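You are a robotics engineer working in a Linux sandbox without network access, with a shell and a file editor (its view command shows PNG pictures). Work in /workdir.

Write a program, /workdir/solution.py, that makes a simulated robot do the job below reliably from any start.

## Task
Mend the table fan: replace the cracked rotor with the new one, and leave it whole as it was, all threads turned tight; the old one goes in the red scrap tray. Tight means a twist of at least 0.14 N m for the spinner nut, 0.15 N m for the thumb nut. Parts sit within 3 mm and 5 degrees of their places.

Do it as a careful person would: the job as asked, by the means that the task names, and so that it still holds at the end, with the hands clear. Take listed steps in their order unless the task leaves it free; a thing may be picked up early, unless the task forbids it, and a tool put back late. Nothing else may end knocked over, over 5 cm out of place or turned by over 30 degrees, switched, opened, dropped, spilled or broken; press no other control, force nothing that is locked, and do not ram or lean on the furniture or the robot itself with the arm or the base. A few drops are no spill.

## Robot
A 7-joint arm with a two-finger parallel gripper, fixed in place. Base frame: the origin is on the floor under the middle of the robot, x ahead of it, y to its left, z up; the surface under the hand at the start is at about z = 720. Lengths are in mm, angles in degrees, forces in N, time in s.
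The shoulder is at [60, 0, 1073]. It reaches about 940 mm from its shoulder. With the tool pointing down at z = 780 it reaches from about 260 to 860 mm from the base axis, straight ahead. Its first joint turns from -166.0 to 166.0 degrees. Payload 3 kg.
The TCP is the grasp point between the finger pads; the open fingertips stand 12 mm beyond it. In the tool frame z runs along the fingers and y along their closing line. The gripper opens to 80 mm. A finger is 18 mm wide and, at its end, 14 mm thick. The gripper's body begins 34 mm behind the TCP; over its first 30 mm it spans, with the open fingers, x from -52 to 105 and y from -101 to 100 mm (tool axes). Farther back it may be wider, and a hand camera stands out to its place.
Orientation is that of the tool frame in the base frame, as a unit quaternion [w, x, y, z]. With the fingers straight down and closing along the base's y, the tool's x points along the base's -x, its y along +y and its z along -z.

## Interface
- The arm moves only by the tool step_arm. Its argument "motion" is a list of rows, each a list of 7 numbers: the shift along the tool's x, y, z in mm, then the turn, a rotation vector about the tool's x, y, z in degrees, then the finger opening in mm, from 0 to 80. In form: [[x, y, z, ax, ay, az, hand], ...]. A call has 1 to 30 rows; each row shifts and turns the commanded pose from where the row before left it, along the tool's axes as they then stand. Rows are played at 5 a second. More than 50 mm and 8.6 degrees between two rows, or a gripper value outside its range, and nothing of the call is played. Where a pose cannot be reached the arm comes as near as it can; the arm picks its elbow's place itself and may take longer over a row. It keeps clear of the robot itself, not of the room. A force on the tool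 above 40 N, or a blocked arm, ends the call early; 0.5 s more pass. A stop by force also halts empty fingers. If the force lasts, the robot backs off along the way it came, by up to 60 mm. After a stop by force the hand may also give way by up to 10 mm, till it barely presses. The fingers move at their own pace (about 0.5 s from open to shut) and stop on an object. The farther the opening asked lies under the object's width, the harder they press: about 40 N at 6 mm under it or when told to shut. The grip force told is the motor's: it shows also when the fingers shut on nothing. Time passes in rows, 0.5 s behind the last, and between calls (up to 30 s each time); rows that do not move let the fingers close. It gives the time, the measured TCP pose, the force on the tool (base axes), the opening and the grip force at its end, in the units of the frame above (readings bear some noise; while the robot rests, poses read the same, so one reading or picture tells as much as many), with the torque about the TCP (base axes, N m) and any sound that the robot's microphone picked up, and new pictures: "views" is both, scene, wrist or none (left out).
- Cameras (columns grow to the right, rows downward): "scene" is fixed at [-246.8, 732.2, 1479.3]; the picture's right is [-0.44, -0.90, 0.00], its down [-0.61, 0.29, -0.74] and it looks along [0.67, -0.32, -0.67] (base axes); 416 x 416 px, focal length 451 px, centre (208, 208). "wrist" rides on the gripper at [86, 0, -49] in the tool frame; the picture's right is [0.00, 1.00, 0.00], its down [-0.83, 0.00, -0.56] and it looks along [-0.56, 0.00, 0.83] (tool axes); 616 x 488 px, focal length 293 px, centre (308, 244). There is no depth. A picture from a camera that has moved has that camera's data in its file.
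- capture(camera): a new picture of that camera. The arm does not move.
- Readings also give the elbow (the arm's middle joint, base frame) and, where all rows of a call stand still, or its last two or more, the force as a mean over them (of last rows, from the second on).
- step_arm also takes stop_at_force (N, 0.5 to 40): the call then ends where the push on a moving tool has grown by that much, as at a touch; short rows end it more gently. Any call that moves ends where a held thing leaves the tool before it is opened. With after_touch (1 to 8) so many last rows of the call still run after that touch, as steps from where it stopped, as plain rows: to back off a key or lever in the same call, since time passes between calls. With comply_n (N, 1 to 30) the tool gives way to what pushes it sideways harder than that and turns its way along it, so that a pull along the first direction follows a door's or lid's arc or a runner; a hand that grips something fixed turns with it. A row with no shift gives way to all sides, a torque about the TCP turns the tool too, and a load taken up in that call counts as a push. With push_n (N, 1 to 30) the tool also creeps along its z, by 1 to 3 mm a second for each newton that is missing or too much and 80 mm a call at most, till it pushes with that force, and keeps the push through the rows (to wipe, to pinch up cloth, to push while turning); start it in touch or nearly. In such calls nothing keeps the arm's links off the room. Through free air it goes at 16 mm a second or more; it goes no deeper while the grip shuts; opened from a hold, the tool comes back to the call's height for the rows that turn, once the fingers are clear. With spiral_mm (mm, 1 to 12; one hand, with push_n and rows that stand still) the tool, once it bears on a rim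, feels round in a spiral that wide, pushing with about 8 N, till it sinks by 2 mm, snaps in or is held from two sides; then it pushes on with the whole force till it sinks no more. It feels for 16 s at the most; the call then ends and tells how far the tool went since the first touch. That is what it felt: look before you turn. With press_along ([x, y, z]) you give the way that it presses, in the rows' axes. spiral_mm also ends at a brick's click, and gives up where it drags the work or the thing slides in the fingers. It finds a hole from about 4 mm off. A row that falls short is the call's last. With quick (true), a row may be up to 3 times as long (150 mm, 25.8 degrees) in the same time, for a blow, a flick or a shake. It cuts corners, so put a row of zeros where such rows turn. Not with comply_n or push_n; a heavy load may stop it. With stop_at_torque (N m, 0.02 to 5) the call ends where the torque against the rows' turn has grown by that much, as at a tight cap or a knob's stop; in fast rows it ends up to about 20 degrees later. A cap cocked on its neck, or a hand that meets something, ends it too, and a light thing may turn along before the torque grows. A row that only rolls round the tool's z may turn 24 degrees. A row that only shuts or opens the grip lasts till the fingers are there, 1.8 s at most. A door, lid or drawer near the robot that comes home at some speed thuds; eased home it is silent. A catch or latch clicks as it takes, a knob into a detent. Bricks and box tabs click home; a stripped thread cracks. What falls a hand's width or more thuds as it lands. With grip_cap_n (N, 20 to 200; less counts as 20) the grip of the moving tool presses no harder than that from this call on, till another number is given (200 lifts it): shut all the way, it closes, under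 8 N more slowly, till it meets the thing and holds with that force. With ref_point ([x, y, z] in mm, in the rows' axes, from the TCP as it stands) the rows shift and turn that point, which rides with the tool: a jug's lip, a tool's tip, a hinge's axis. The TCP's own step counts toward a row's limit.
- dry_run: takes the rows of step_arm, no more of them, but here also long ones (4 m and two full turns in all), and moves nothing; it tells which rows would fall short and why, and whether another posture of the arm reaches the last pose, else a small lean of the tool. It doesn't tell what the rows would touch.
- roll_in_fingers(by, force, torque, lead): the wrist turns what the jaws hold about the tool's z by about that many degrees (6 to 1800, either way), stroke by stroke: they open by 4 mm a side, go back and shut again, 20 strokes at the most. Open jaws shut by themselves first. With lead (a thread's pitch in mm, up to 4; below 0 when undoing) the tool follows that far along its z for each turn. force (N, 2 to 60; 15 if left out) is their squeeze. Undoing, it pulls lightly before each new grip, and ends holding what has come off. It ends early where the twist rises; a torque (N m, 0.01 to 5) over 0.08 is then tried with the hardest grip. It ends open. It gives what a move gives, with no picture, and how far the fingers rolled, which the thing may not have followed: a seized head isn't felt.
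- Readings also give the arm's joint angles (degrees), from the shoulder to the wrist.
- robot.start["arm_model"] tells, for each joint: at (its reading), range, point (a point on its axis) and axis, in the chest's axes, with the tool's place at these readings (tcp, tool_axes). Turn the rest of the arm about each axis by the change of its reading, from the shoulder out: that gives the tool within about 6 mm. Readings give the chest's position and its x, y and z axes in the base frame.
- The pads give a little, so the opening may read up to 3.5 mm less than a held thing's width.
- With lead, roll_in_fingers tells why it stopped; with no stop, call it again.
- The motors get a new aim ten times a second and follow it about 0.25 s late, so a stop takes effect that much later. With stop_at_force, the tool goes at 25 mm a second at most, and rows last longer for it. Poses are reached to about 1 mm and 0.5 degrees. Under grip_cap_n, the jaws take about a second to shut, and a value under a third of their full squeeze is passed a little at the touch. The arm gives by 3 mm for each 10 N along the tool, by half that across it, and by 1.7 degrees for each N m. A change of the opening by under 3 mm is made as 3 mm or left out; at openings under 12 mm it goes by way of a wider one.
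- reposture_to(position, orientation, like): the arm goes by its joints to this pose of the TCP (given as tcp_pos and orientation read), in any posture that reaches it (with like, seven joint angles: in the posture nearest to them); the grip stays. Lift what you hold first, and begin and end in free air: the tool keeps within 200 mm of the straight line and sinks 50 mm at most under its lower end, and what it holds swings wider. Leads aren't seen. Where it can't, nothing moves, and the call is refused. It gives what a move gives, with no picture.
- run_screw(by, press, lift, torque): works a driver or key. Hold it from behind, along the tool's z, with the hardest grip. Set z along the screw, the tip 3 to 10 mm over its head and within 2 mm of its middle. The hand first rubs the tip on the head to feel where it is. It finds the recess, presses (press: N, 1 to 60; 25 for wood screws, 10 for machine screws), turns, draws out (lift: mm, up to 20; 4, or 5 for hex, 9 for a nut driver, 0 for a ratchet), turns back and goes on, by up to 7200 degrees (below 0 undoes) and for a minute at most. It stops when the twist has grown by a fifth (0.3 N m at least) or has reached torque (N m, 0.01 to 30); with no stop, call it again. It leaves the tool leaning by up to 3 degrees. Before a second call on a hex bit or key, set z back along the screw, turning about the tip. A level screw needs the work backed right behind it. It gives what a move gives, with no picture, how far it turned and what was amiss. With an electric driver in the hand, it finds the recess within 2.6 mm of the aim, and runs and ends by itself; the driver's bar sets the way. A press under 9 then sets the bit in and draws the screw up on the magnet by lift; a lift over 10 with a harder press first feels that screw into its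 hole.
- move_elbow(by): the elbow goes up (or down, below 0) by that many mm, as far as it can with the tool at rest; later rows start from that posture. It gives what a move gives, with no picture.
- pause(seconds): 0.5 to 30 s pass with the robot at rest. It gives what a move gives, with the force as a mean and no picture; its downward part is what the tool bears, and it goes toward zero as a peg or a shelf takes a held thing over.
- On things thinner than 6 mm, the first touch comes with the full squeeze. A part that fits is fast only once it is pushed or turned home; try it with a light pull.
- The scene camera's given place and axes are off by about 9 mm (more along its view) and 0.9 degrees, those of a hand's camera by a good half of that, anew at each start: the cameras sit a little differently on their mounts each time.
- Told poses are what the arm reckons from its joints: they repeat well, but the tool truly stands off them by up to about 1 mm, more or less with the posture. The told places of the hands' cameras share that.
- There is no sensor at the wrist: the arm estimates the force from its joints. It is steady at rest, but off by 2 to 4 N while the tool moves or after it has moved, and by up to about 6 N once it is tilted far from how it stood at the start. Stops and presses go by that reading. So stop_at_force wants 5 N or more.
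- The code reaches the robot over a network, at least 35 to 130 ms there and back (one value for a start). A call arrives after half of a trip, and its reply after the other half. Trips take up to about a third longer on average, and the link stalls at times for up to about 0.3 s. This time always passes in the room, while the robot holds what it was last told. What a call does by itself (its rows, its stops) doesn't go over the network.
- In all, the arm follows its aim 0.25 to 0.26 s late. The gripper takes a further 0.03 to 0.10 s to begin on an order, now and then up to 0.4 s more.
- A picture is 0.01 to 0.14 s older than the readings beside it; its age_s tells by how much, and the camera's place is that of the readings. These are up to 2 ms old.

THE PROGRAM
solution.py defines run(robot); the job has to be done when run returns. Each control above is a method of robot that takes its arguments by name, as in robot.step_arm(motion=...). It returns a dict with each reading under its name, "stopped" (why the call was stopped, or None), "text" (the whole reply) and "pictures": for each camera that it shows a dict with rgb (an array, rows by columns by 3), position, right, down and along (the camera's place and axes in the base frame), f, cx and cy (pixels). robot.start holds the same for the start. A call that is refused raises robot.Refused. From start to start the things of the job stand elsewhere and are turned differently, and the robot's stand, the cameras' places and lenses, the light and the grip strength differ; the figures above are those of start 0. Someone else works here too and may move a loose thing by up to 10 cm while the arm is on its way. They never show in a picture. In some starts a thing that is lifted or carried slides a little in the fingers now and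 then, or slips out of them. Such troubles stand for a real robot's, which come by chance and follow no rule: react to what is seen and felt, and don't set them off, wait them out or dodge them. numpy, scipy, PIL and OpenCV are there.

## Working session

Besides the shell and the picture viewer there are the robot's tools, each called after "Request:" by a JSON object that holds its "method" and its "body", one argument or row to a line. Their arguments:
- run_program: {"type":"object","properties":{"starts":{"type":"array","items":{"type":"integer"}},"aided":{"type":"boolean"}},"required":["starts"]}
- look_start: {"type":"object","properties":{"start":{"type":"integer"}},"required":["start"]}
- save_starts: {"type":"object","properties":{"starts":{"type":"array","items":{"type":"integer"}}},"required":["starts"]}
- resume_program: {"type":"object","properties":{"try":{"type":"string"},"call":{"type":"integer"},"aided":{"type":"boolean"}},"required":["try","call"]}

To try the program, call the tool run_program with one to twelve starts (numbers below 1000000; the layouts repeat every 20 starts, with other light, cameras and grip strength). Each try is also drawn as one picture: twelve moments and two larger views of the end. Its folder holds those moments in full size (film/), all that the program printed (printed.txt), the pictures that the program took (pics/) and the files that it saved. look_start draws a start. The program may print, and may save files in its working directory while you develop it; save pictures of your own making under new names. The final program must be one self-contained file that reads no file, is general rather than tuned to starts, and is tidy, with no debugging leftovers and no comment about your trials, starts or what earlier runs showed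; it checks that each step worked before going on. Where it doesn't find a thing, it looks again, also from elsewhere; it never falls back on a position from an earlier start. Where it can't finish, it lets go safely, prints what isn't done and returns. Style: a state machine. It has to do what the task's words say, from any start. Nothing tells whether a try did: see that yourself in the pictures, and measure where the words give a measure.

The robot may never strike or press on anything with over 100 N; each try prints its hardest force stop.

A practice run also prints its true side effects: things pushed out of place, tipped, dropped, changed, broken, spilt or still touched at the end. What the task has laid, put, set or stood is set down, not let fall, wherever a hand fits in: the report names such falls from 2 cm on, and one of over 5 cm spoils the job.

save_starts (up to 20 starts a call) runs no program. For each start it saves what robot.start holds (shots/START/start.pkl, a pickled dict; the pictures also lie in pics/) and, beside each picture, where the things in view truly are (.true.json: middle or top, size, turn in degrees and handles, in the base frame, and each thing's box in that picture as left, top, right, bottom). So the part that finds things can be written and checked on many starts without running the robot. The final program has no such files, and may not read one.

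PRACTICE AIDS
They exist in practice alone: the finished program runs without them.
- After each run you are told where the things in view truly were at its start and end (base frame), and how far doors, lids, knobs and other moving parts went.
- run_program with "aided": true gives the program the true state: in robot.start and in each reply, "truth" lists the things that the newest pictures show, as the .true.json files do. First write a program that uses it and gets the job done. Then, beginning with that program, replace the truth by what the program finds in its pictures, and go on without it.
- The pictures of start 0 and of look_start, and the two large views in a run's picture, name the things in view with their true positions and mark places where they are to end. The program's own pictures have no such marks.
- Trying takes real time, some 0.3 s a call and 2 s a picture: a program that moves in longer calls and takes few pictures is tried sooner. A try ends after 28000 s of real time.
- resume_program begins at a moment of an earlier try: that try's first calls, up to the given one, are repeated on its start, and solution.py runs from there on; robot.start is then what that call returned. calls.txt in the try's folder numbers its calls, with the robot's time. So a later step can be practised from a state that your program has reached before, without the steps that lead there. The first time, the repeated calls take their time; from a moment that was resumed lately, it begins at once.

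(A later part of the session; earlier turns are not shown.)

Request:
{"method": "run_program", "body": {
  "starts": [101,102,107,108,109,110,111,112,113,114,117,118]
}}

```text
start 101: the program ran to its end; ended at 1392 s after 682 calls; force stops 0; side effects: none; picture: runs/011_start101/film.png
truly, at the start (base frame, mm): new rotor middle [32.0, 552.0, 739.0], turned 84.0 degrees; front grille middle [351.0, 379.0, 875.0], turned -45.0 degrees; spinner nut middle [343.0, 371.0, 856.0], turned -45.0 degrees; thumb nut middle [424.0, 452.0, 867.0], turned -45.0 degrees; thumb nut middle [233.0, 401.0, 867.0], turned -45.0 degrees; thumb nut middle [372.0, 261.0, 867.0], turned -45.0 degrees; cracked rotor middle [347.0, 373.0, 827.0], turned -45.0 degrees; fan scrap top [594.0, 158.0, 724.0], turned -40.0 degrees; teal table fan middle [351.0, 380.0, 794.0], turned -45.0 degrees
truly, at the end (base frame, mm): new rotor middle [337.0, 371.0, 827.0], turned 134.0 degrees; front grille middle [349.0, 380.0, 875.0], turned -45.0 degrees; spinner nut middle [341.0, 372.0, 856.0], turned -76.0 degrees; thumb nut middle [422.0, 452.0, 867.0], turned -90.0 degrees; thumb nut middle [231.0, 402.0, 867.0], turned -72.0 degrees; thumb nut middle [370.0, 262.0, 867.0], turned -153.0 degrees; cracked rotor middle [596.0, 154.0, 743.0], turned -126.0 degrees; fan scrap top [594.0, 158.0, 724.0], turned -40.0 degrees; teal table fan middle [350.0, 380.0, 794.0], turned -45.0 degrees; leaflet middle [503.0, 585.0, 853.0], turned -50.0 degrees; red scrap tray middle [594.0, 158.0, 737.0], turned -40.0 degrees
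The fan has its new rotor and is closed tight; the cracked rotor lies in the tray.

start 102: the program ran to its end; ended at 1283 s after 617 calls; force stops 1, the hardest at 40 N; side effects: none; picture: runs/011_start102/film.png
truly, at the start (base frame, mm): new rotor middle [247.0, 701.0, 739.0], turned -89.0 degrees; front grille middle [528.0, 485.0, 875.0], turned -45.0 degrees; spinner nut middle [520.0, 477.0, 856.0], turned -45.0 degrees; thumb nut middle [600.0, 558.0, 867.0], turned -45.0 degrees; thumb nut middle [410.0, 507.0, 867.0], turned -45.0 degrees; thumb nut middle [549.0, 367.0, 867.0], turned -45.0 degrees; cracked rotor middle [524.0, 479.0, 827.0], turned -45.0 degrees; fan scrap top [725.0, 246.0, 724.0], turned -53.0 degrees
truly, at the end (base frame, mm): new rotor middle [523.0, 476.0, 827.0], turned -44.0 degrees; front grille middle [526.0, 483.0, 875.0], turned -46.0 degrees; spinner nut middle [518.0, 475.0, 856.0], turned -79.0 degrees; thumb nut middle [600.0, 554.0, 867.0], turned -97.0 degrees; thumb nut middle [409.0, 506.0, 867.0], turned -70.0 degrees; thumb nut middle [546.0, 364.0, 867.0], turned -83.0 degrees; cracked rotor middle [726.0, 241.0, 743.0], turned -116.0 degrees; fan scrap top [725.0, 246.0, 724.0], turned -53.0 degrees; teal table fan middle [527.0, 483.0, 794.0], turned -46.0 degrees; leaflet middle [751.0, 685.0, 853.0], turned -46.0 degrees; red scrap tray middle [725.0, 246.0, 737.0], turned -53.0 degrees
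#467 pick_up: the part has slipped out of the fingers
The fan has its new rotor and is closed tight; the cracked rotor lies in the tray.

start 107: the program ran to its end; ended at 1242 s after 562 calls; force stops 0; side effects: none; picture: runs/011_start107/film.png
truly, at the start (base frame, mm): new rotor middle [56.0, 686.0, 739.0], turned -171.0 degrees; front grille middle [316.0, 415.0, 875.0], turned -45.0 degrees; spinner nut middle [308.0, 407.0, 856.0], turned -45.0 degrees; thumb nut middle [388.0, 487.0, 867.0], turned -45.0 degrees; thumb nut middle [197.0, 436.0, 867.0], turned -45.0 degrees; thumb nut middle [337.0, 296.0, 867.0], turned -45.0 degrees; cracked rotor middle [312.0, 408.0, 827.0], turned -45.0 degrees; fan scrap top [494.0, 199.0, 724.0], turned -28.0 degrees; teal table fan middle [316.0, 415.0, 794.0], turned -45.0 degrees
truly, at the end (base frame, mm): new rotor middle [307.0, 401.0, 827.0], turned -113.0 degrees; front grille middle [312.0, 413.0, 875.0], turned -44.0 degrees; spinner nut middle [304.0, 404.0, 856.0], turned -74.0 degrees; thumb nut middle [384.0, 485.0, 867.0], turned -161.0 degrees; thumb nut middle [194.0, 432.0, 867.0], turned -110.0 degrees; thumb nut middle [335.0, 294.0, 867.0], turned -107.0 degrees; cracked rotor middle [496.0, 197.0, 743.0], turned -123.0 degrees; fan scrap top [494.0, 199.0, 724.0], turned -28.0 degrees; teal table fan middle [312.0, 413.0, 794.0], turned -44.0 degrees; leaflet middle [554.0, 614.0, 853.0], turned -45.0 degrees; red scrap tray middle [494.0, 199.0, 737.0], turned -28.0 degrees
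#356 pick_up: the grille is not seen where it was
The fan has its new rotor and is closed tight; the cracked rotor lies in the tray.

start 108: the program ran to its end; ended at 1260 s after 595 calls; force stops 0; side effects: none; picture: runs/011_start108/film.png
truly, at the start (base frame, mm): new rotor middle [245.0, 678.0, 739.0], turned -51.0 degrees; front grille middle [457.0, 485.0, 875.0], turned -45.0 degrees; spinner nut middle [449.0, 477.0, 856.0], turned -45.0 degrees; thumb nut middle [530.0, 558.0, 867.0], turned -45.0 degrees; thumb nut middle [339.0, 507.0, 867.0], turned -45.0 degrees; thumb nut middle [479.0, 367.0, 867.0], turned -45.0 degrees; cracked rotor middle [453.0, 479.0, 827.0], turned -45.0 degrees; fan scrap top [621.0, 274.0, 724.0], turned -52.0 degrees
truly, at the end (base frame, mm): new rotor middle [451.0, 482.0, 827.0], turned 0.0 degrees; front grille middle [457.0, 487.0, 875.0], turned -45.0 degrees; spinner nut middle [448.0, 478.0, 856.0], turned -80.0 degrees; thumb nut middle [530.0, 558.0, 867.0], turned -95.0 degrees; thumb nut middle [338.0, 508.0, 867.0], turned -111.0 degrees; thumb nut middle [477.0, 367.0, 867.0], turned -170.0 degrees; cracked rotor middle [624.0, 271.0, 743.0], turned -116.0 degrees; fan scrap top [621.0, 274.0, 724.0], turned -52.0 degrees; teal table fan middle [457.0, 486.0, 794.0], turned -45.0 degrees; leaflet middle [635.0, 669.0, 853.0], turned -46.0 degrees; red scrap tray middle [621.0, 274.0, 737.0], turned -52.0 degrees
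The fan has its new rotor and is closed tight; the cracked rotor lies in the tray.

start 109: the program ran to its end; ended at 1281 s after 625 calls; force stops 0; side effects: none; picture: runs/011_start109/film.png
truly, at the start (base frame, mm): new rotor middle [129.0, 598.0, 739.0], turned 58.0 degrees; front grille middle [422.0, 379.0, 875.0], turned -45.0 degrees; spinner nut middle [414.0, 371.0, 856.0], turned -45.0 degrees; thumb nut middle [494.0, 452.0, 867.0], turned -45.0 degrees; thumb nut middle [304.0, 401.0, 867.0], turned -45.0 degrees; thumb nut middle [443.0, 261.0, 867.0], turned -45.0 degrees; cracked rotor middle [418.0, 373.0, 827.0], turned -45.0 degrees; fan scrap top [747.0, 235.0, 724.0], turned -27.0 degrees; teal table fan middle [422.0, 380.0, 794.0], turned -45.0 degrees
truly, at the end (base frame, mm): new rotor middle [407.0, 371.0, 827.0], turned 104.0 degrees; front grille middle [419.0, 378.0, 875.0], turned -45.0 degrees; spinner nut middle [411.0, 370.0, 856.0], turned -76.0 degrees; thumb nut middle [491.0, 451.0, 867.0], turned -152.0 degrees; thumb nut middle [300.0, 399.0, 867.0], turned -148.0 degrees; thumb nut middle [441.0, 260.0, 867.0], turned -126.0 degrees; cracked rotor middle [750.0, 232.0, 743.0], turned -117.0 degrees; fan scrap top [747.0, 235.0, 724.0], turned -27.0 degrees; teal table fan middle [419.0, 378.0, 794.0], turned -45.0 degrees; leaflet middle [528.0, 657.0, 853.0], turned -44.0 degrees
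The fan has its new rotor and is closed tight; the cracked rotor lies in the tray.

start 110: the program ran to its end; ended at 1370 s after 650 calls; force stops 0; side effects: none; picture: runs/011_start110/film.png
truly, at the start (base frame, mm): new rotor middle [142.0, 575.0, 739.0], turned 137.0 degrees; front grille middle [386.0, 415.0, 875.0], turned -45.0 degrees; spinner nut middle [378.0, 407.0, 856.0], turned -45.0 degrees; thumb nut middle [459.0, 487.0, 867.0], turned -45.0 degrees; thumb nut middle [268.0, 436.0, 867.0], turned -45.0 degrees; thumb nut middle [408.0, 296.0, 867.0], turned -45.0 degrees; cracked rotor middle [383.0, 408.0, 827.0], turned -45.0 degrees; fan scrap top [658.0, 204.0, 724.0], turned -47.0 degrees; teal table fan middle [387.0, 415.0, 794.0], turned -45.0 degrees
truly, at the end (base frame, mm): new rotor middle [372.0, 402.0, 827.0], turned -170.0 degrees; front grille middle [381.0, 415.0, 875.0], turned -43.0 degrees; spinner nut middle [373.0, 406.0, 856.0], turned -51.0 degrees; thumb nut middle [451.0, 489.0, 867.0], turned -94.0 degrees; thumb nut middle [262.0, 432.0, 867.0], turned -60.0 degrees; thumb nut middle [406.0, 297.0, 867.0], turned -121.0 degrees; cracked rotor middle [660.0, 198.0, 743.0], turned -125.0 degrees; fan scrap top [658.0, 204.0, 724.0], turned -47.0 degrees; teal table fan middle [381.0, 415.0, 794.0], turned -43.0 degrees; leaflet middle [558.0, 714.0, 853.0], turned -46.0 degrees
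#247 pick_up: the part has slipped out of the fingers
The fan has its new rotor and is closed tight; the cracked rotor lies in the tray.

start 111: the program ran to its end; ended at 1295 s after 620 calls; force stops 0; side effects: none; picture: runs/011_start111/film.png
truly, at the start (base frame, mm): new rotor middle [121.0, 519.0, 739.0], turned 172.0 degrees; front grille middle [351.0, 379.0, 875.0], turned -45.0 degrees; spinner nut middle [343.0, 371.0, 856.0], turned -45.0 degrees; thumb nut middle [424.0, 452.0, 867.0], turned -45.0 degrees; thumb nut middle [233.0, 401.0, 867.0], turned -45.0 degrees; thumb nut middle [372.0, 261.0, 867.0], turned -45.0 degrees; cracked rotor middle [347.0, 373.0, 827.0], turned -45.0 degrees; fan scrap top [620.0, 232.0, 724.0], turned -53.0 degrees; teal table fan middle [351.0, 380.0, 794.0], turned -45.0 degrees; red scrap tray middle [620.0, 232.0, 737.0], turned -53.0 degrees
truly, at the end (base frame, mm): new rotor middle [343.0, 367.0, 827.0], turned -89.0 degrees; front grille middle [347.0, 378.0, 875.0], turned -46.0 degrees; spinner nut middle [339.0, 369.0, 856.0], turned -71.0 degrees; thumb nut middle [421.0, 448.0, 867.0], turned -97.0 degrees; thumb nut middle [229.0, 401.0, 867.0], turned -130.0 degrees; thumb nut middle [366.0, 258.0, 867.0], turned -72.0 degrees; cracked rotor middle [623.0, 228.0, 743.0], turned -121.0 degrees; fan scrap top [620.0, 232.0, 724.0], turned -53.0 degrees; teal table fan middle [347.0, 377.0, 794.0], turned -46.0 degrees; leaflet middle [494.0, 636.0, 853.0], turned -38.0 degrees; red scrap tray middle [620.0, 232.0, 737.0], turned -53.0 degrees
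#272 pick_up: the part has slipped out of the fingers
The fan has its new rotor and is closed tight; the cracked rotor lies in the tray.

start 112: the program ran to its end; ended at 1325 s after 632 calls; force stops 0; side effects: none; picture: runs/011_start112/film.png
truly, at the start (base frame, mm): new rotor middle [212.0, 678.0, 739.0], turned -39.0 degrees; front grille middle [422.0, 521.0, 875.0], turned -45.0 degrees; spinner nut middle [414.0, 513.0, 856.0], turned -45.0 degrees; thumb nut middle [494.0, 593.0, 867.0], turned -45.0 degrees; thumb nut middle [304.0, 542.0, 867.0], turned -45.0 degrees; thumb nut middle [443.0, 403.0, 867.0], turned -45.0 degrees; cracked rotor middle [418.0, 514.0, 827.0], turned -45.0 degrees; fan scrap top [654.0, 349.0, 724.0], turned -27.0 degrees; teal table fan middle [422.0, 521.0, 794.0], turned -45.0 degrees
truly, at the end (base frame, mm): new rotor middle [410.0, 515.0, 827.0], turned 16.0 degrees; front grille middle [417.0, 520.0, 875.0], turned -46.0 degrees; spinner nut middle [409.0, 511.0, 856.0], turned -69.0 degrees; thumb nut middle [490.0, 590.0, 867.0], turned -112.0 degrees; thumb nut middle [299.0, 542.0, 867.0], turned -90.0 degrees; thumb nut middle [437.0, 400.0, 867.0], turned -117.0 degrees; cracked rotor middle [657.0, 344.0, 743.0], turned -114.0 degrees; fan scrap top [654.0, 349.0, 724.0], turned -27.0 degrees; teal table fan middle [417.0, 519.0, 794.0], turned -46.0 degrees; leaflet middle [582.0, 790.0, 853.0], turned -45.0 degrees; red scrap tray middle [654.0, 349.0, 737.0], turned -27.0 degrees
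The fan has its new rotor and is closed tight; the cracked rotor lies in the tray.

start 113: the program ran to its end; ended at 1284 s after 619 calls; force stops 0; side effects: none; picture: runs/011_start113/film.png
truly, at the start (base frame, mm): new rotor middle [200.0, 596.0, 739.0], turned -51.0 degrees; front grille middle [422.0, 379.0, 875.0], turned -45.0 degrees; spinner nut middle [414.0, 371.0, 856.0], turned -45.0 degrees; thumb nut middle [494.0, 452.0, 867.0], turned -45.0 degrees; thumb nut middle [304.0, 401.0, 867.0], turned -45.0 degrees; thumb nut middle [443.0, 261.0, 867.0], turned -45.0 degrees; cracked rotor middle [418.0, 373.0, 827.0], turned -45.0 degrees; fan scrap top [576.0, 157.0, 724.0], turned -45.0 degrees
truly, at the end (base frame, mm): new rotor middle [415.0, 373.0, 827.0], turned -6.0 degrees; front grille middle [420.0, 378.0, 875.0], turned -46.0 degrees; spinner nut middle [412.0, 369.0, 856.0], turned -104.0 degrees; thumb nut middle [494.0, 449.0, 867.0], turned -130.0 degrees; thumb nut middle [302.0, 400.0, 867.0], turned -93.0 degrees; thumb nut middle [440.0, 258.0, 867.0], turned -90.0 degrees; cracked rotor middle [578.0, 154.0, 743.0], turned -120.0 degrees; fan scrap top [576.0, 157.0, 724.0], turned -45.0 degrees; teal table fan middle [421.0, 377.0, 794.0], turned -46.0 degrees; red scrap tray middle [576.0, 157.0, 737.0], turned -45.0 degrees; leaflet middle [660.0, 633.0, 853.0], turned -50.0 degrees
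The fan has its new rotor and is closed tight; the cracked rotor lies in the tray.

start 114: the program ran to its end; ended at 1432 s after 706 calls; force stops 0; side effects: none; picture: runs/011_start114/film.png
truly, at the start (base frame, mm): new rotor middle [106.0, 613.0, 739.0], turned 74.0 degrees; front grille middle [386.0, 415.0, 875.0], turned -45.0 degrees; spinner nut middle [378.0, 407.0, 856.0], turned -45.0 degrees; thumb nut middle [459.0, 487.0, 867.0], turned -45.0 degrees; thumb nut middle [268.0, 436.0, 867.0], turned -45.0 degrees; thumb nut middle [408.0, 296.0, 867.0], turned -45.0 degrees; cracked rotor middle [383.0, 408.0, 827.0], turned -45.0 degrees; fan scrap top [582.0, 165.0, 724.0], turned -34.0 degrees; red scrap tray middle [582.0, 165.0, 737.0], turned -34.0 degrees; teal table fan middle [387.0, 415.0, 794.0], turned -45.0 degrees
truly, at the end (base frame, mm): new rotor middle [372.0, 408.0, 827.0], turned 126.0 degrees; front grille middle [385.0, 417.0, 875.0], turned -45.0 degrees; spinner nut middle [376.0, 409.0, 856.0], turned 77.0 degrees; thumb nut middle [456.0, 490.0, 867.0], turned -88.0 degrees; thumb nut middle [266.0, 438.0, 867.0], turned -115.0 degrees; thumb nut middle [406.0, 299.0, 867.0], turned -89.0 degrees; cracked rotor middle [583.0, 161.0, 743.0], turned -125.0 degrees; fan scrap top [582.0, 165.0, 724.0], turned -34.0 degrees; teal table fan middle [385.0, 418.0, 794.0], turned -45.0 degrees; leaflet middle [519.0, 715.0, 853.0], turned -59.0 degrees; red scrap tray middle [582.0, 165.0, 737.0], turned -34.0 degrees
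#220 unscrew: the spinner nut does not come up
#242 unscrew: the spinner nut does not come up
The fan has its new rotor and is closed tight; the cracked rotor lies in the tray.

start 117: the program ran to its end; ended at 1398 s after 672 calls; force stops 0; side effects: none; picture: runs/011_start117/film.png
truly, at the start (base frame, mm): new rotor middle [151.0, 611.0, 739.0], turned 94.0 degrees; front grille middle [422.0, 379.0, 875.0], turned -45.0 degrees; spinner nut middle [414.0, 371.0, 856.0], turned -45.0 degrees; thumb nut middle [494.0, 452.0, 867.0], turned -45.0 degrees; thumb nut middle [304.0, 401.0, 867.0], turned -45.0 degrees; thumb nut middle [443.0, 261.0, 867.0], turned -45.0 degrees; cracked rotor middle [418.0, 373.0, 827.0], turned -45.0 degrees; fan scrap top [669.0, 139.0, 724.0], turned -73.0 degrees; teal table fan middle [422.0, 380.0, 794.0], turned -45.0 degrees; red scrap tray middle [669.0, 139.0, 737.0], turned -73.0 degrees
truly, at the end (base frame, mm): new rotor middle [407.0, 368.0, 827.0], turned 140.0 degrees; front grille middle [419.0, 378.0, 875.0], turned -44.0 degrees; spinner nut middle [411.0, 369.0, 856.0], turned -84.0 degrees; thumb nut middle [490.0, 451.0, 867.0], turned -102.0 degrees; thumb nut middle [300.0, 398.0, 867.0], turned -157.0 degrees; thumb nut middle [441.0, 259.0, 867.0], turned -94.0 degrees; cracked rotor middle [672.0, 135.0, 743.0], turned -123.0 degrees; fan scrap top [669.0, 139.0, 724.0], turned -73.0 degrees; teal table fan middle [419.0, 378.0, 794.0], turned -44.0 degrees; leaflet middle [576.0, 616.0, 853.0], turned -33.0 degrees
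The fan has its new rotor and is closed tight; the cracked rotor lies in the tray.

start 118: the program ran to its end; ended at 1270 s after 594 calls; force stops 0; side effects: none; picture: runs/011_start118/film.png
truly, at the start (base frame, mm): new rotor middle [196.0, 574.0, 739.0], turned -158.0 degrees; front grille middle [386.0, 415.0, 875.0], turned -45.0 degrees; spinner nut middle [378.0, 407.0, 856.0], turned -45.0 degrees; thumb nut middle [459.0, 487.0, 867.0], turned -45.0 degrees; thumb nut middle [268.0, 436.0, 867.0], turned -45.0 degrees; thumb nut middle [408.0, 296.0, 867.0], turned -45.0 degrees; cracked rotor middle [383.0, 408.0, 827.0], turned -45.0 degrees; fan scrap top [611.0, 146.0, 724.0], turned -23.0 degrees; teal table fan middle [387.0, 415.0, 794.0], turned -45.0 degrees; leaflet middle [560.0, 624.0, 853.0], turned -34.0 degrees
truly, at the end (base frame, mm): new rotor middle [379.0, 403.0, 827.0], turned -105.0 degrees; front grille middle [384.0, 414.0, 875.0], turned -44.0 degrees; spinner nut middle [376.0, 406.0, 856.0], turned -79.0 degrees; thumb nut middle [455.0, 488.0, 867.0], turned -114.0 degrees; thumb nut middle [266.0, 434.0, 867.0], turned -67.0 degrees; thumb nut middle [407.0, 297.0, 867.0], turned -80.0 degrees; cracked rotor middle [613.0, 142.0, 743.0], turned -129.0 degrees; fan scrap top [611.0, 146.0, 724.0], turned -23.0 degrees; teal table fan middle [384.0, 415.0, 794.0], turned -44.0 degrees; leaflet middle [560.0, 624.0, 853.0], turned -34.0 degrees
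The fan has its new rotor and is closed tight; the cracked rotor lies in the tray.
```

```bash
cd /workdir; ls; ls runs | tail -30; wc -l src/*.py solution.py
```

```text
build.sh
dev
pics
runs
shots
solution.py
src
src_010
start0
tmp
009_start1
009_start13
009_start16
009_start2
009_start7
009_start9
010_start0
010_start10
010_start11
010_start15
010_start16
010_start18
010_start19
010_start3
010_start4
010_start5
010_start6
010_start8
011_start101
011_start102
011_start107
011_start108
011_start109
011_start110
011_start111
011_start112
011_start113
011_start114
011_start117
011_start118
   560 src/a_base.py
    99 src/b_arm.py
    86 src/c_table.py
   692 src/d_job.py
  1489 solution.py
  2926 total
```

```bash
cd /workdir; cat src/d_job.py
```

```text
# ----------------------------------------------------------------------- job

class Place(Enum):
    FAN = auto()        # in its seat; tight, if it has a thread
    THREAD = auto()     # somewhere along its thread
    LOOSE = auto()      # on the fan, free to be lifted
    HAND = auto()
    TABLE = auto()
    TRAY = auto()
    UNKNOWN = auto()


class State(Enum):
    SURVEY = auto()
    CHOOSE = auto()
    UNSCREW = auto()
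    PICK_UP = auto()
    SET_DOWN = auto()
    PUT_ON = auto()
    SCREW_ON = auto()
    TIGHTEN = auto()
    BACK_OFF = auto()
    FIND_FAN = auto()
    FIND_TRAY = auto()
    SEARCH = auto()
    INSPECT = auto()
    GIVE_UP = auto()
    DONE = auto()


@dataclass(frozen=True)
class Thread:
    pitch: float
    travel: float       # from the seat up to where the part rests free
    stroke: float       # the widest roll that the fingers have room for
    strokes: int        # between two looks
    grip: float         # the TCP's height over the seat that such a roll needs
    tight: float        # N m


@dataclass(eq=False)
class Part:
    name: str
    look: Look
    seat: np.ndarray    # its pose on the fan
    entry: float        # height over the seat where it is clear of its stud or shaft
    radius: float
    width: float        # between the fingers
    grip: float         # the TCP's height over its underside
    thread: Optional[Thread] = None
    place: Place = Place.FAN
    pose: Optional[np.ndarray] = None
    hand_yaw: float = 45.0


NUT_THREAD = Thread(pitch=1.0, travel=6.0, stroke=96, strokes=3, grip=22.5, tight=0.15)
SPINNER_THREAD = Thread(pitch=1.25, travel=7.4, stroke=240, strokes=1, grip=17.0, tight=0.14)
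EYELET_PRINT = 125 * radial(np.array([-5, 5, 115, 125, 235, 245.0]))
CALIBRATION_VIEWS = ((0, 0, 145, -110), (20, 60, 120, -40), (20, -60, 120, 30), (0, 0, 85, 120), (70, 50, 70, 40))
SLIDES = [raised(ORIGIN, -slide) for slide in (0, 5)]      # how a part may shift in the fingers
SWINGS = [np.array([0, 0, 0, 0, swing, 0.0]) for swing in range(-24, 25, 6)]
CLEARANCE = 15.0        # over the tallest thing below, for fast moves
TIGHTENING_TWIST = 0.3  # N m
MOST_SETBACKS = 6       # for one errand


class Job:
    """A state machine that works through the errands (part, where it is to go)."""

    def __init__(self, robot):
        self.arm = Arm(robot)
        self.nuts = [Part("thumb nut", NUT_LOOK, upright(STUD_CIRCLE * radial(angle), NUT_SEAT, angle),
                          9, 11, 21, 16, NUT_THREAD) for angle in (120.0, 240.0, 0.0)]
        self.grille = Part("grille", GRILLE_LOOK, ORIGIN, 13, 115, 42, 38)
        self.spinner = Part("spinner nut", SPINNER_LOOK, raised(ORIGIN, -9), 11, 16, 31, 17, SPINNER_THREAD)
        self.old_rotor = Part("cracked rotor", OLD_ROTOR_LOOK, raised(ORIGIN, -47), 49, 88, 42, 38)
        self.new_rotor = Part("new rotor", NEW_ROTOR_LOOK, raised(ORIGIN, -47), 49, 88, 42, 38, place=Place.TABLE)
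        self.parts = [*self.nuts, self.grille, self.spinner, self.old_rotor, self.new_rotor]
        self.errands = ([(part, Place.TABLE) for part in (*self.nuts, self.grille, self.spinner)]
                        + [(self.old_rotor, Place.TRAY)]
                        + [(part, Place.FAN) for part in (self.new_rotor, self.spinner, self.grille, *self.nuts)])
        self.fan = self.tray = self.table = self.held = None
        self.rim_z = TABLE_Z + RIM_HEIGHT
        self.blocked = []
        self.fan_lost = self.tray_lost = False
        self.errands_left = len(self.errands)
        self.setbacks = 0
        self.trouble = None

    def run(self):
        state = State.SURVEY
        while state is not State.DONE:
            try:
                state = getattr(self, state.name.lower())()
            except (Trouble, self.arm.robot.Refused) as trouble:
                self.setbacks, self.trouble = self.setbacks + 1, trouble
                if isinstance(trouble, Slipped):
                    self.part.place, self.part.pose = Place.UNKNOWN, self.arm.pose
                state = State.BACK_OFF if self.setbacks <= MOST_SETBACKS else State.GIVE_UP

    # ------------------------------------------------------------- geometry

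    @property
    def part(self):
        return self.errands[0][0]

    @property
    def table_z(self):
        return self.rim_z - RIM_HEIGHT

    @property
    def cruise_z(self):
        """The TCP's height at which the fingers and what they hold clear the fan."""
        below = -self.held[2] + 4 if self.arm.carried_width else 14
        return self.rim_z + FAN_TOP + CLEARANCE + below

    def seat(self, part, rise=0.0):
        pose = compose(self.fan, part.seat)
        return upright(pose, pose[2] + rise, pose[5])

    def yaw_on_fan(self, part):
        """The hand's yaw at a part's seat. At a nut the fingers close along the rim."""
        seat = self.seat(part)
        if part in self.nuts:
            return nearest(seat[5], mid_roll(seat), 180)
        if part is self.grille:
            return nearest(seat[5] - (self.held[5] if part.place is Place.HAND else 60), mid_roll(seat), 120)
        return mid_roll(seat)

    def hand_for(self, goal, yaw):
        """The hand's pose, at this yaw, that brings the held part to the goal."""
        return compose(np.r_[goal[:5], yaw + self.held[5]], invert(self.held))

    def mark_table(self, apart_from):
        discs = [(part.pose, part.radius) for part in self.parts
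                 if part.place is Place.TABLE and part is not apart_from]
        self.table.mark(self.fan, self.tray, discs + self.blocked)
        return discs + self.blocked

    # --------------------------------------------------------------- looking

    def look_out(self, direction):
        """A wide view of the table."""
        self.arm.travel(upright(SHOULDER + 420 * radial(direction)[:2], TABLE_Z + 430, direction), 0)
        return self.arm.look()

    def look_down_on(self, place, z):
        """A view of a place from the robot's side of it."""
        reach = np.clip(apart(place, SHOULDER) - 30, 340, EASY_REACH - 60)
        over = SHOULDER + reach * radial(bearing(place))[:2]
        self.arm.travel(upright(over, z, bearing(place)), self.cruise_z)
        return self.look()

    def look(self):
        """A view in which the held part's place in the fingers is measured anew."""
        view = self.arm.look()
        if not self.arm.carried_width:
            return view
        part = self.part
        spread = (0.4, 0.2, 4, 0, 0, 0) if part.thread else (3, 1, 4, 3, 3, 5)
        for slips in (SLIDES,) if part.thread else (SLIDES, SWINGS):
            pose, share = best(fit(view, part.look.outline, compose(slip, self.held), spread, view.hand, (16, 8, 4, 2))
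                               for slip in slips)
            if share > 0.5:
                self.held = pose
                break
        for hull in ROTOR_HULLS if part.look.period else ():
            view.mask(compose(view.hand, self.held), hull)
        return view

    def follow_fan(self):
        """A view in which the fan's pose is measured anew. An open fan shows its yaw only from well above."""
        if self.grille.place in (Place.LOOSE, Place.UNKNOWN):
            return self.look()
        closed, veiled = self.grille.place is Place.FAN, self.grille.place is Place.HAND
        above = self.arm.pose[2] > self.rim_z + FAN_TOP + CLEARANCE
        spread = (3, 3, 0.7, 0.25, 0.25, 2 if closed or (above and not veiled) else 0)
        for _ in range(3):
            view = self.look()
            pose, share = fit(view, grille_outline if closed else housing_outline,
                              upright(self.fan, self.rim_z, self.fan[5]), spread)
            if share > (0.33 if veiled else 0.5):
                self.fan = pose
                return view
        self.fan_lost = True
        raise Trouble("the fan is not seen where it was")

    def follow(self, part):
        """A view in which a part is measured that stands near where it was."""
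        spread = (4, 4, 0.4, 0, 0, 0 if part.thread else 3)
        for _ in range(2):
            view = self.look()
            pose, share = fit(view, part.look.outline, part.pose, spread, reaches=(12, 6, 3, 2))
            if share > 0.55:
                part.pose = pose
                return view
        part.place = Place.UNKNOWN
        raise Trouble(f"the {part.name} is not seen where it was")

    def rise_on_thread(self, part):
        """How far a threaded part stands over its seat. A nut's shift along the rim is a turn of the fan."""
        for _ in range(2):
            view, seat = self.follow_fan(), self.seat(part)
            if part is self.spinner:
                seat[5] = view.hand[5]
            pose, share = best(fit(view, part.look.outline, raised(ORIGIN, rise), (0.25, 2, 4, 0, 0, 0), seat, (8, 4, 2))
                               for rise in (0, 3, 6))
            if share > 0.45:
                if part in self.nuts:
                    self.fan[5] += np.degrees(pose[1] / STUD_CIRCLE)
                return pose[2]
            self.arm.rise(self.cruise_z)
        part.place, part.pose = Place.UNKNOWN, self.seat(part)
        raise Trouble(f"the {part.name} is not seen on its thread")

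    def find_stud(self, nut, view):
        """Move a nut's seat to its stud, on which the grille has some play."""
        seat = np.r_[self.seat(nut)[:5], view.hand[5]]
        pose, share = fit(view, stud_outline, ORIGIN, (1.5, 1.5, 0, 0, 0, 0), seat, (5, 3, 2))
        if share > 0.6:
            nut.seat[:2] = relative(self.fan, compose(seat, 0.6 * pose))[:2]

    def seek(self, look, near, z, span):
        """The pose of a thing near a place, looking from two heights."""
        for height in (60, 180):
            found = find(self.look_down_on(near, self.cruise_z + height), look, near, z, span)
            if found:
                return found[0]
        raise Trouble("a thing is not seen anywhere near its place")

    # ---------------------------------------------------------------- threads

    def hover(self, part, yaw, opening):
        """Bring the open fingers over a part on the fan."""
        self.arm.rise(self.cruise_z)
        self.arm.opening = opening
        self.arm.travel(upright(self.seat(part), self.cruise_z, yaw), self.cruise_z)
        view = self.follow_fan()
        self.arm.travel(upright(self.seat(part), self.cruise_z, yaw), self.cruise_z)
        return view

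    def straddle(self, part, height, turned):
        """Put the open fingers to either side of a threaded part.

        A small offset is left as it is: each grip draws the loose fan to the
        fingers' middle, and chasing it would walk the fan across the table.
        """
        yaw = self.yaw_on_fan(part) + turned
        if apart(self.arm.pose, self.seat(part)) > 5 or self.arm.pose[2] > self.seat(part, 45)[2]:
            self.hover(part, yaw, part.width + 8)
        target = upright(self.seat(part), self.seat(part, height)[2], yaw)
        for _ in range(2):
            off = target - self.arm.pose
            if np.hypot(*off[:2]) < 1.5:
                off[:2] = 0
            if np.linalg.norm(off[:3]) < 1.2 and abs(off[5]) < 4:
                break
            if not self.arm.feel(self.arm.pose + off, 5, 10):
                raise Trouble(f"the fingers met something beside the {part.name}")

    def spin(self, part, way, rise):
        """A few light, quick strokes: on for way 1, off for -1. Tells whether they ran freely."""
        thread, shut, wide = part.thread, part.width - 6, part.width + 8
        angle = way * thread.stroke
        if part.place is not Place.HAND:
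            self.straddle(part, max(thread.grip + rise / 3, part.grip + rise), angle / 2)
        self.arm.carried_width, part.place = None, Place.THREAD
        stroke = still(shut) + roll(angle, shut, thread.pitch * angle / 360) + still(wide) + roll(-angle, wide)
        free = self.arm.play(stroke * thread.strokes, **({"stop_at_torque": 0.25} if way > 0 else {}))
        if not free:
            self.arm.grip(wide)
        return free

    def wrench(self, part, way):
        """One short, slow stroke with a deep, hard grip.

        Gives the twist at its end, which is what the wrist's reading loses as the
        fingers open. A stop lets the twist go, so a short roll takes it up again.
        """
        self.straddle(part, part.grip + 2, way * 22)
        self.arm.grip(0)
        if abs(self.arm.width - part.width) > 3.5:
            raise Trouble(f"the fingers did not close on the {part.name}")
        part.place = Place.THREAD
        limit = TIGHTENING_TWIST if way > 0 else 2 * TIGHTENING_TWIST
        self.arm.play(roll(way * 40, 0, step=4), stop_at_torque=limit)
        if "torque" in (self.arm.stopped or ""):
            self.arm.play(roll(way * 9, 0, step=3))
        loaded = self.arm.twist
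        self.arm.grip(part.width + 8)
        twist = way * (loaded - self.arm.twist)
        self.straddle(part, part.thread.grip, 0)
        return twist

    # ----------------------------------------------------------------- states

    def survey(self):
        """Find the fan, calibrate the camera on it, and map the table."""
        first = bearing(self.arm.pose)
        way = 1 if first < 45 else -1
        for offset in (0, 40, -40, 80, -80):
            direction = first + way * offset
            found = find(self.look_out(direction), GRILLE_LOOK, SHOULDER + 580 * radial(direction)[:2],
                         self.rim_z, 280, loose=8, studs=seated_nuts_outline)
            if found:
                break
        else:
            raise Trouble("the fan is not in sight")
        views = self.calibrate_on(found[0])
        self.arm.rise(self.rim_z + 145)
        wide = [self.look_out(bearing(self.fan) + offset) for offset in (32, 0, -32)]
        self.tray, self.new_rotor.pose = (self.clearest(wide, look) for look in (TRAY_LOOK, NEW_ROTOR_LOOK))
        self.table = Table(views + wide, self.fan, self.tray, self.new_rotor.pose)
        self.setbacks = 0
        return State.CHOOSE

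    def calibrate_on(self, fan):
        views, grilles = [], []
        for ahead, aside, height, rolled in CALIBRATION_VIEWS:
            yaw = mid_roll(fan) + rolled
            self.arm.go(upright(fan[:3] + turn(yaw) @ [ahead, aside, 0], self.rim_z + height, yaw))
            for _ in range(2):
                view = self.arm.look()
                found = find(view, GRILLE_LOOK, fan, self.rim_z, 40, loose=8, studs=seated_nuts_outline)
                if found:
                    break
            else:
                raise Trouble("the fan is not seen from above")
            found[0][5] = nearest(found[0][5], fan[5] if views else bearing(fan), 15 if len(views) > 1 else 120)
            views.append(view)
            self.arm.mount, fan, error = calibrate(views, grilles + found[:1])
            grilles = [fit(v, grille_outline, fan, (10, 10, 6, 2, 2, 2), reaches=(4, 2))[0] for v in views]
        if error > 0.6 or support(views[0], seated_nuts_outline, fan) < 0.4:
< truncated lines 336-385 >
...        if len(rises) > 4 and rises[-1] < rises[-5] + 0.8:
                part.place = Place.FAN if rises[-1] < 1 else Place.THREAD
                raise Trouble(f"the {part.name} does not come up")
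            self.spin(part, -1, rises[-1])
            rises.append(self.rise_on_thread(part))
        part.place, part.pose = Place.LOOSE, self.seat(part, thread.travel)
        return State.PICK_UP

    def pick_up(self):
        part, arm = self.part, self.arm
        source = part.place
        on_fan = source in (Place.FAN, Place.LOOSE)
        if part is self.grille and not on_fan:
            self.find_fan()     # the held grille will hide the studs
        (self.reach_onto_fan if on_fan else self.reach_onto_table)(part)
        arm.grip(0)
        if abs(arm.width - part.width) > 3.5:
            raise Trouble(f"the fingers did not close on the {part.name}")
        guess = relative(arm.pose, part.pose) * [1, 0, 1, 1, 1, 1]
        spread = (0.8, 0.3, 0.5, 0, 0, 0) if part.thread else (3, 1, 3, 2, 2, 3)
        view = arm.look()
        pose, share = fit(view, part.look.outline, guess, spread, view.hand, (12, 6, 3, 2))
        self.held = pose if share > 0.45 else guess
        arm.carried_width, part.place = arm.width, Place.HAND
        if on_fan:
            self.lift_off(part)
        else:
            self.lift_from_table(part)
        arm.rise(self.cruise_z)
        self.look()
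        return State.CHOOSE

    def reach_onto_fan(self, part):
        if part.thread:
            self.straddle(part, part.thread.travel + part.grip, 0)
            part.pose = self.seat(part, part.thread.travel)
            return
        view = self.hover(part, self.yaw_on_fan(part), part.width + 16)
        if part.place is Place.FAN:
            part.pose = self.seat(part)
        if part.look.period:
            found = find(view, part.look, part.pose, part.pose[2], 10, loose=3)
            if not found:
                raise Trouble(f"the {part.name} is not seen on the shaft")
            part.pose = found[0]
        if not self.arm.feel(upright(part.pose, part.pose[2] + part.grip, self.arm.pose[5]), 5, 10):
            raise Trouble(f"the fingers met something beside the {part.name}")
        self.follow(part)

    def reach_onto_table(self, part):
        def grip_pose(height):
            return leaning(upright(part.pose, part.pose[2] + height, yaw))

        arm = self.arm
        self.mark_table(part)
        far = apart(part.pose, SHOULDER) > EASY_REACH + 25
        yaw = bearing(part.pose) if far else self.table.hand_yaw(part.pose, part.hand_yaw)
        arm.rise(self.cruise_z)
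        arm.opening = part.width + 18
        arm.travel(grip_pose(self.cruise_z - part.pose[2]), self.cruise_z)
        views = [self.follow(part)]
        arm.go(grip_pose(70))
        views.append(self.follow(part))
        if not arm.feel(grip_pose(part.grip), 5, 10):
            raise Trouble(f"the fingers met something beside the {part.name}")
        views.append(self.follow(part))
        part.pose = triangulate(views, part.look.outline, part.pose)
        if apart(grip_pose(part.grip), arm.pose) > 1.2:
            arm.feel(grip_pose(part.grip), 5, 10)

    def lift_from_table(self, part):
        """Draw a part out from under the fan's lugs, if it lies that near."""
        lacking = FAN_RADIUS + part.radius + 5 - apart(part.pose, self.fan)
        if lacking > 0:
            away = lacking * unit((part.pose - self.fan)[:2])
            self.arm.feel(self.arm.pose + np.r_[away, 35, 0, 0, 0], 5, 10)

    def lift_off(self, part):
        """Lift a part off its stud or shaft; put it back if the fan would come along."""
        arm, start = self.arm, self.arm.pose
        free = arm.feel(raised(start, 5), 1.5, 7)
        if free and part.thread:
            outline = grille_outline if part in self.nuts else housing_outline
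            fan, share = fit(arm.look(), outline, self.fan, (4, 4, 5, 2, 2, 2), reaches=(12, 6, 3, 2))
            free = share > 0.55 and compose(fan, part.seat)[2] < self.seat(part, 2.5)[2]
        if free and arm.feel(raised(start, part.entry + 6), 5, 10):
            return
        arm.feel(start)
        arm.grip(part.width + 8)
        part.place = Place.THREAD if part.thread else Place.FAN
        raise Trouble(f"the {part.name} does not come off")

    def set_down(self):
        """Stand the held part on the table or in the tray."""
        (part, goal), arm = self.errands[0], self.arm
        spot, yaw = self.spot_in_tray() if goal is Place.TRAY else self.spot_on_table(part)
        arm.travel(self.hand_for(raised(spot, self.cruise_z + self.held[2] - spot[2]), yaw), self.cruise_z)
        arm.go(self.hand_for(raised(spot, 55), yaw))
        view = self.look()
        if goal is Place.TRAY and fit(view, tray_outline, self.tray, (2, 2, 0.5, 0, 0, 1))[1] < 0.6:
            self.tray_lost = True
            raise Trouble("the tray is not seen where it was")
        arm.feel(self.hand_for(raised(spot, 7), yaw), 5, 8)
        for _ in range(2):
            arm.feel(self.hand_for(raised(spot, -5), yaw), 1.5)
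            self.look()
            pose = compose(arm.pose, self.held)
            if pose[2] < spot[2] + 3 + part.radius * np.radians(tilt_of(spot)):
                break
        else:
            self.blocked.append((spot, 20))
            raise Trouble(f"the {part.name} met something on its way down")
        arm.grip(part.width + 14)
        part.place, part.hand_yaw = goal, yaw
        part.pose = upright(pose, spot[2], pose[5])
        arm.rise(spot[2] + 90)
        self.follow(part)
        return State.CHOOSE

    def spot_on_table(self, part):
        discs = self.mark_table(part)
        if part in self.nuts and self.grille.place is Place.FAN:
            kept_free = self.table.spot(self.grille.radius), self.grille.radius
            self.table.mark(self.fan, self.tray, discs + [kept_free])
        spot = upright(self.table.spot(part.radius), self.table_z)
        low_print = points_of(self.held, EYELET_PRINT) if part is self.grille else FINGER_PRINT
        return spot, self.table.hand_yaw(spot, self.arm.pose[5], low_print)

    def spot_in_tray(self):
        inward = np.clip(apart(self.tray, SHOULDER) - EASY_REACH, 0, 8) * radial(bearing(self.tray))
        spot = upright(self.tray[:3] - inward, self.table_z + TRAY_FLOOR)
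        self.table.mark(self.fan, self.tray, [])
        return leaning(spot), self.table.hand_yaw(spot, bearing(spot))

    def put_on(self):
        """Lower the held part over its studs or shaft."""
        def aim(rise):
            turned = part.thread.stroke / 2 if part.thread else 0
            return self.hand_for(self.seat(part, rise), self.yaw_on_fan(part) + turned)

        def gap():
            self.look()
            return compose(arm.pose, self.held)[2] - self.seat(part, rest)[2]

        def start_over(reason):
            self.errands.insert(0, (part, Place.TABLE))
            raise Trouble(f"the {part.name} {reason}")

        part, arm = self.part, self.arm
        rest = part.thread.travel if part.thread else 0
        high = self.cruise_z + self.held[2] - self.seat(part)[2]
        arm.travel(aim(high), self.cruise_z)
        view = self.follow_fan()
        if tilt_of(self.held) > 5:
            start_over("sits askew in the fingers")
        if part in self.nuts:
            self.find_stud(part, view)
        arm.travel(aim(high), self.cruise_z)
        above = part.entry + (12 if part is self.grille else 6)
        if not arm.feel(aim(above), 5, 8):
            raise Trouble(f"the {part.name} met something over the fan")
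        for _ in range(6):
            (self.look if part in self.nuts else self.follow_fan)()
            off = aim(above) - arm.pose
            if np.hypot(*off[:2]) < 0.35 and (part is not self.grille or abs(off[5]) < 0.2):
                break
            arm.feel(aim(above))
        arm.feel(aim(rest - 2), 1.5 if part.thread else 2, 6)
        if gap() > 1.3:
            arm.feel(aim(rest - 2), 1.5, 6)
            if gap() > 1.3:
                arm.play(still(0) * 2, push_n=6, spiral_mm=3)
                arm.feel(raised(arm.pose, -2 - max(gap(), 0)), 2, 6)
                if gap() > 1.5:
                    start_over("does not go down")
        if part.thread:
            return State.SCREW_ON
        arm.grip(part.width + 16)
        part.place, part.pose = Place.UNKNOWN, compose(arm.pose, self.held)
        arm.rise(self.cruise_z)
        if not self.locate_on_fan(part) or part.place is not Place.FAN:
            start_over("is not in its seat")
        return State.CHOOSE

    def screw_on(self):
        part, thread = self.part, self.part.thread
        if part.place is not Place.HAND:
            self.straddle(part, thread.travel + part.grip + 2, thread.stroke / 2)
        rises = [thread.travel if part.place is Place.HAND else self.rise_on_thread(part)]
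        while True:
            free = self.spin(part, 1, rises[-1])
            rises.append(self.rise_on_thread(part))
            if rises[-1] < (0.4 if free else 1.2) or max(rises[-3:]) < 1.2:
                return State.TIGHTEN
            if len(rises) > 5 and rises[-1] > rises[-6] - 0.8:
                part.place = Place.LOOSE if rises[-1] > thread.travel - 1 else Place.THREAD
                raise Trouble(f"the {part.name} does not go down its thread")

    def tighten(self):
        part, twists = self.part, []
        for _ in range(14):
            twists.append(self.wrench(part, 1))
            seated = self.rise_on_thread(part) < 1.5
            if seated and sum(twist > part.thread.tight + 0.05 for twist in twists[-3:]) > 1:
                part.place = Place.FAN
                return State.CHOOSE
        raise Trouble(f"the {part.name} does not come tight")

    def back_off(self):
        """Let go of what is not carried, and go up."""
        arm = self.arm
        if not arm.carried_width and arm.opening < arm.width + 2 and self.errands:
            arm.grip(self.part.width + 8)
        if arm.pose[2] < self.cruise_z - 3:
            arm.feel(raised(arm.pose, min(25, self.cruise_z - arm.pose[2])), 5, 15)
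            arm.rise(self.cruise_z)
        return State.CHOOSE

    def find_fan(self):
        look = GRILLE_LOOK if self.grille.place is Place.FAN else HOUSING_LOOK
        fan = self.seek(look, self.fan, self.rim_z, 130)
        self.fan, self.fan_lost = np.r_[fan[:5], nearest(fan[5], self.fan[5], 120)], False
        return State.CHOOSE

    def find_tray(self):
        self.tray, self.tray_lost = self.seek(TRAY_LOOK, self.tray, self.table_z, 130), False
        return State.CHOOSE

    def locate_on_fan(self, part):
        """Look whether a part lies on or over its seat, and note how."""
        view, seat = self.follow_fan(), self.seat(part)
        if part.thread:
            spread, tries = (1, 1, 3, 0, 0, 0), [raised(seat, rise) for rise in (0, 3, 6)]
            fits = [fit(view, part.look.outline, pose, spread) for pose in tries]
        else:
            tries = [rough for rise in (0, part.entry) for rough in scan(view, part.look, seat, seat[2] + rise, 10)[:1]]
            fits = [refine(view, part.look, rough, loose=8) for rough in tries]
            fits.append(fit(view, part.look.outline, np.r_[seat[:5], part.pose[5]], (2, 2, 4, 2, 2, 2)))
        pose, share = best(fits)
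        if share < 0.6 or apart(pose, seat) > 12:
            return False
        seated = (apart(pose, seat) < 2.5 and abs(pose[2] - seat[2]) < 1.8 and tilt_of(pose) < 1.5
                  and (part is not self.grille or abs(wrap(pose[5] - seat[5], 120)) < 3))
        part.pose = pose
        part.place = Place.THREAD if part.thread else Place.FAN if seated else Place.LOOSE
        return True

    def search(self):
        """Look for a part that is not where it was: on the fan, on the table, in the tray."""
        part = self.part
        self.arm.opening = 60.0
        last = part.pose
        if apart(last, self.seat(part)) < 40:
            self.arm.travel(upright(self.seat(part), self.cruise_z, self.yaw_on_fan(part)), self.cruise_z)
            if self.locate_on_fan(part):
                return State.CHOOSE
        for offset in ((0, 0), (0, 130), (0, -130), (-130, 0), (130, 0), (0, 260), (0, -260)):
            near = last[:2] + turn(bearing(last))[:2, :2] @ offset
            view = self.look_down_on(near, self.cruise_z + (0 if part.thread else 60))
            for pose in find(view, part.look, near, self.table_z, 150, loose=1 if part.thread else 4):
                if self.truly_there(part, pose):
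                    in_tray = abs((pose - self.tray)[:3] @ turn(self.tray[5]))[:2].max() < TRAY_SIDE / 2 - part.radius + 10
                    part.place = Place.TRAY if in_tray and part is self.old_rotor else Place.TABLE
                    part.pose = upright(pose, pose[2], nearest(pose[5], last[5], 120 if part is self.grille else 360))
                    return State.CHOOSE
        raise Trouble(f"the {part.name} is not in sight")

    def truly_there(self, part, pose):
        """Whether a find is no other part, and keeps its place when it is seen from aside."""
        others = [other.pose for other in self.parts if other.place is Place.TABLE and other.thread]
        if apart(pose, self.fan) < FAN_RADIUS or any(apart(pose, other) < 12 for other in others):
            return False
        for aside in (60, -60):
            view = self.look_down_on(pose[:3] + aside * radial(bearing(pose) + 90), self.cruise_z)
            seen, share = fit(view, part.look.outline, pose, (1, 1, 0.5, 0, 0, 0))
            if share < 0.6 or apart(seen, pose) > 3:
                return False
        return True

    def inspect(self):
        """A last look at the closed fan, with the hand clear of it."""
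        self.arm.rise(self.cruise_z)
        self.arm.opening = 80.0
        self.arm.travel(upright(self.fan, self.rim_z + 170, bearing(self.fan)), self.cruise_z)
        if support(self.follow_fan(), seated_nuts_outline, self.fan) < 0.4:
            raise Trouble("the thumb nuts are not seen in their seats")
        print("The fan has its new rotor and is closed tight; the cracked rotor lies in the tray.")
        return State.DONE

    def give_up(self):
        """Set down what is held, leave the hand clear, and tell what is left."""
        reason, left = self.trouble, list(self.errands)
        for step in (self.back_off, self.put_aside, self.back_off):
            with suppress(Trouble, self.arm.robot.Refused):
                step()
        print(f"Stopped, because {reason}. Not done:")
        for part, goal in left:
            print(f"- the {part.name} is still to go to the {goal.name.lower()}")
        return State.DONE

    def put_aside(self):
        if self.arm.carried_width:
            self.errands[0] = self.part, Place.TABLE
            self.set_down()


def run(robot):
    Job(robot).run()
```

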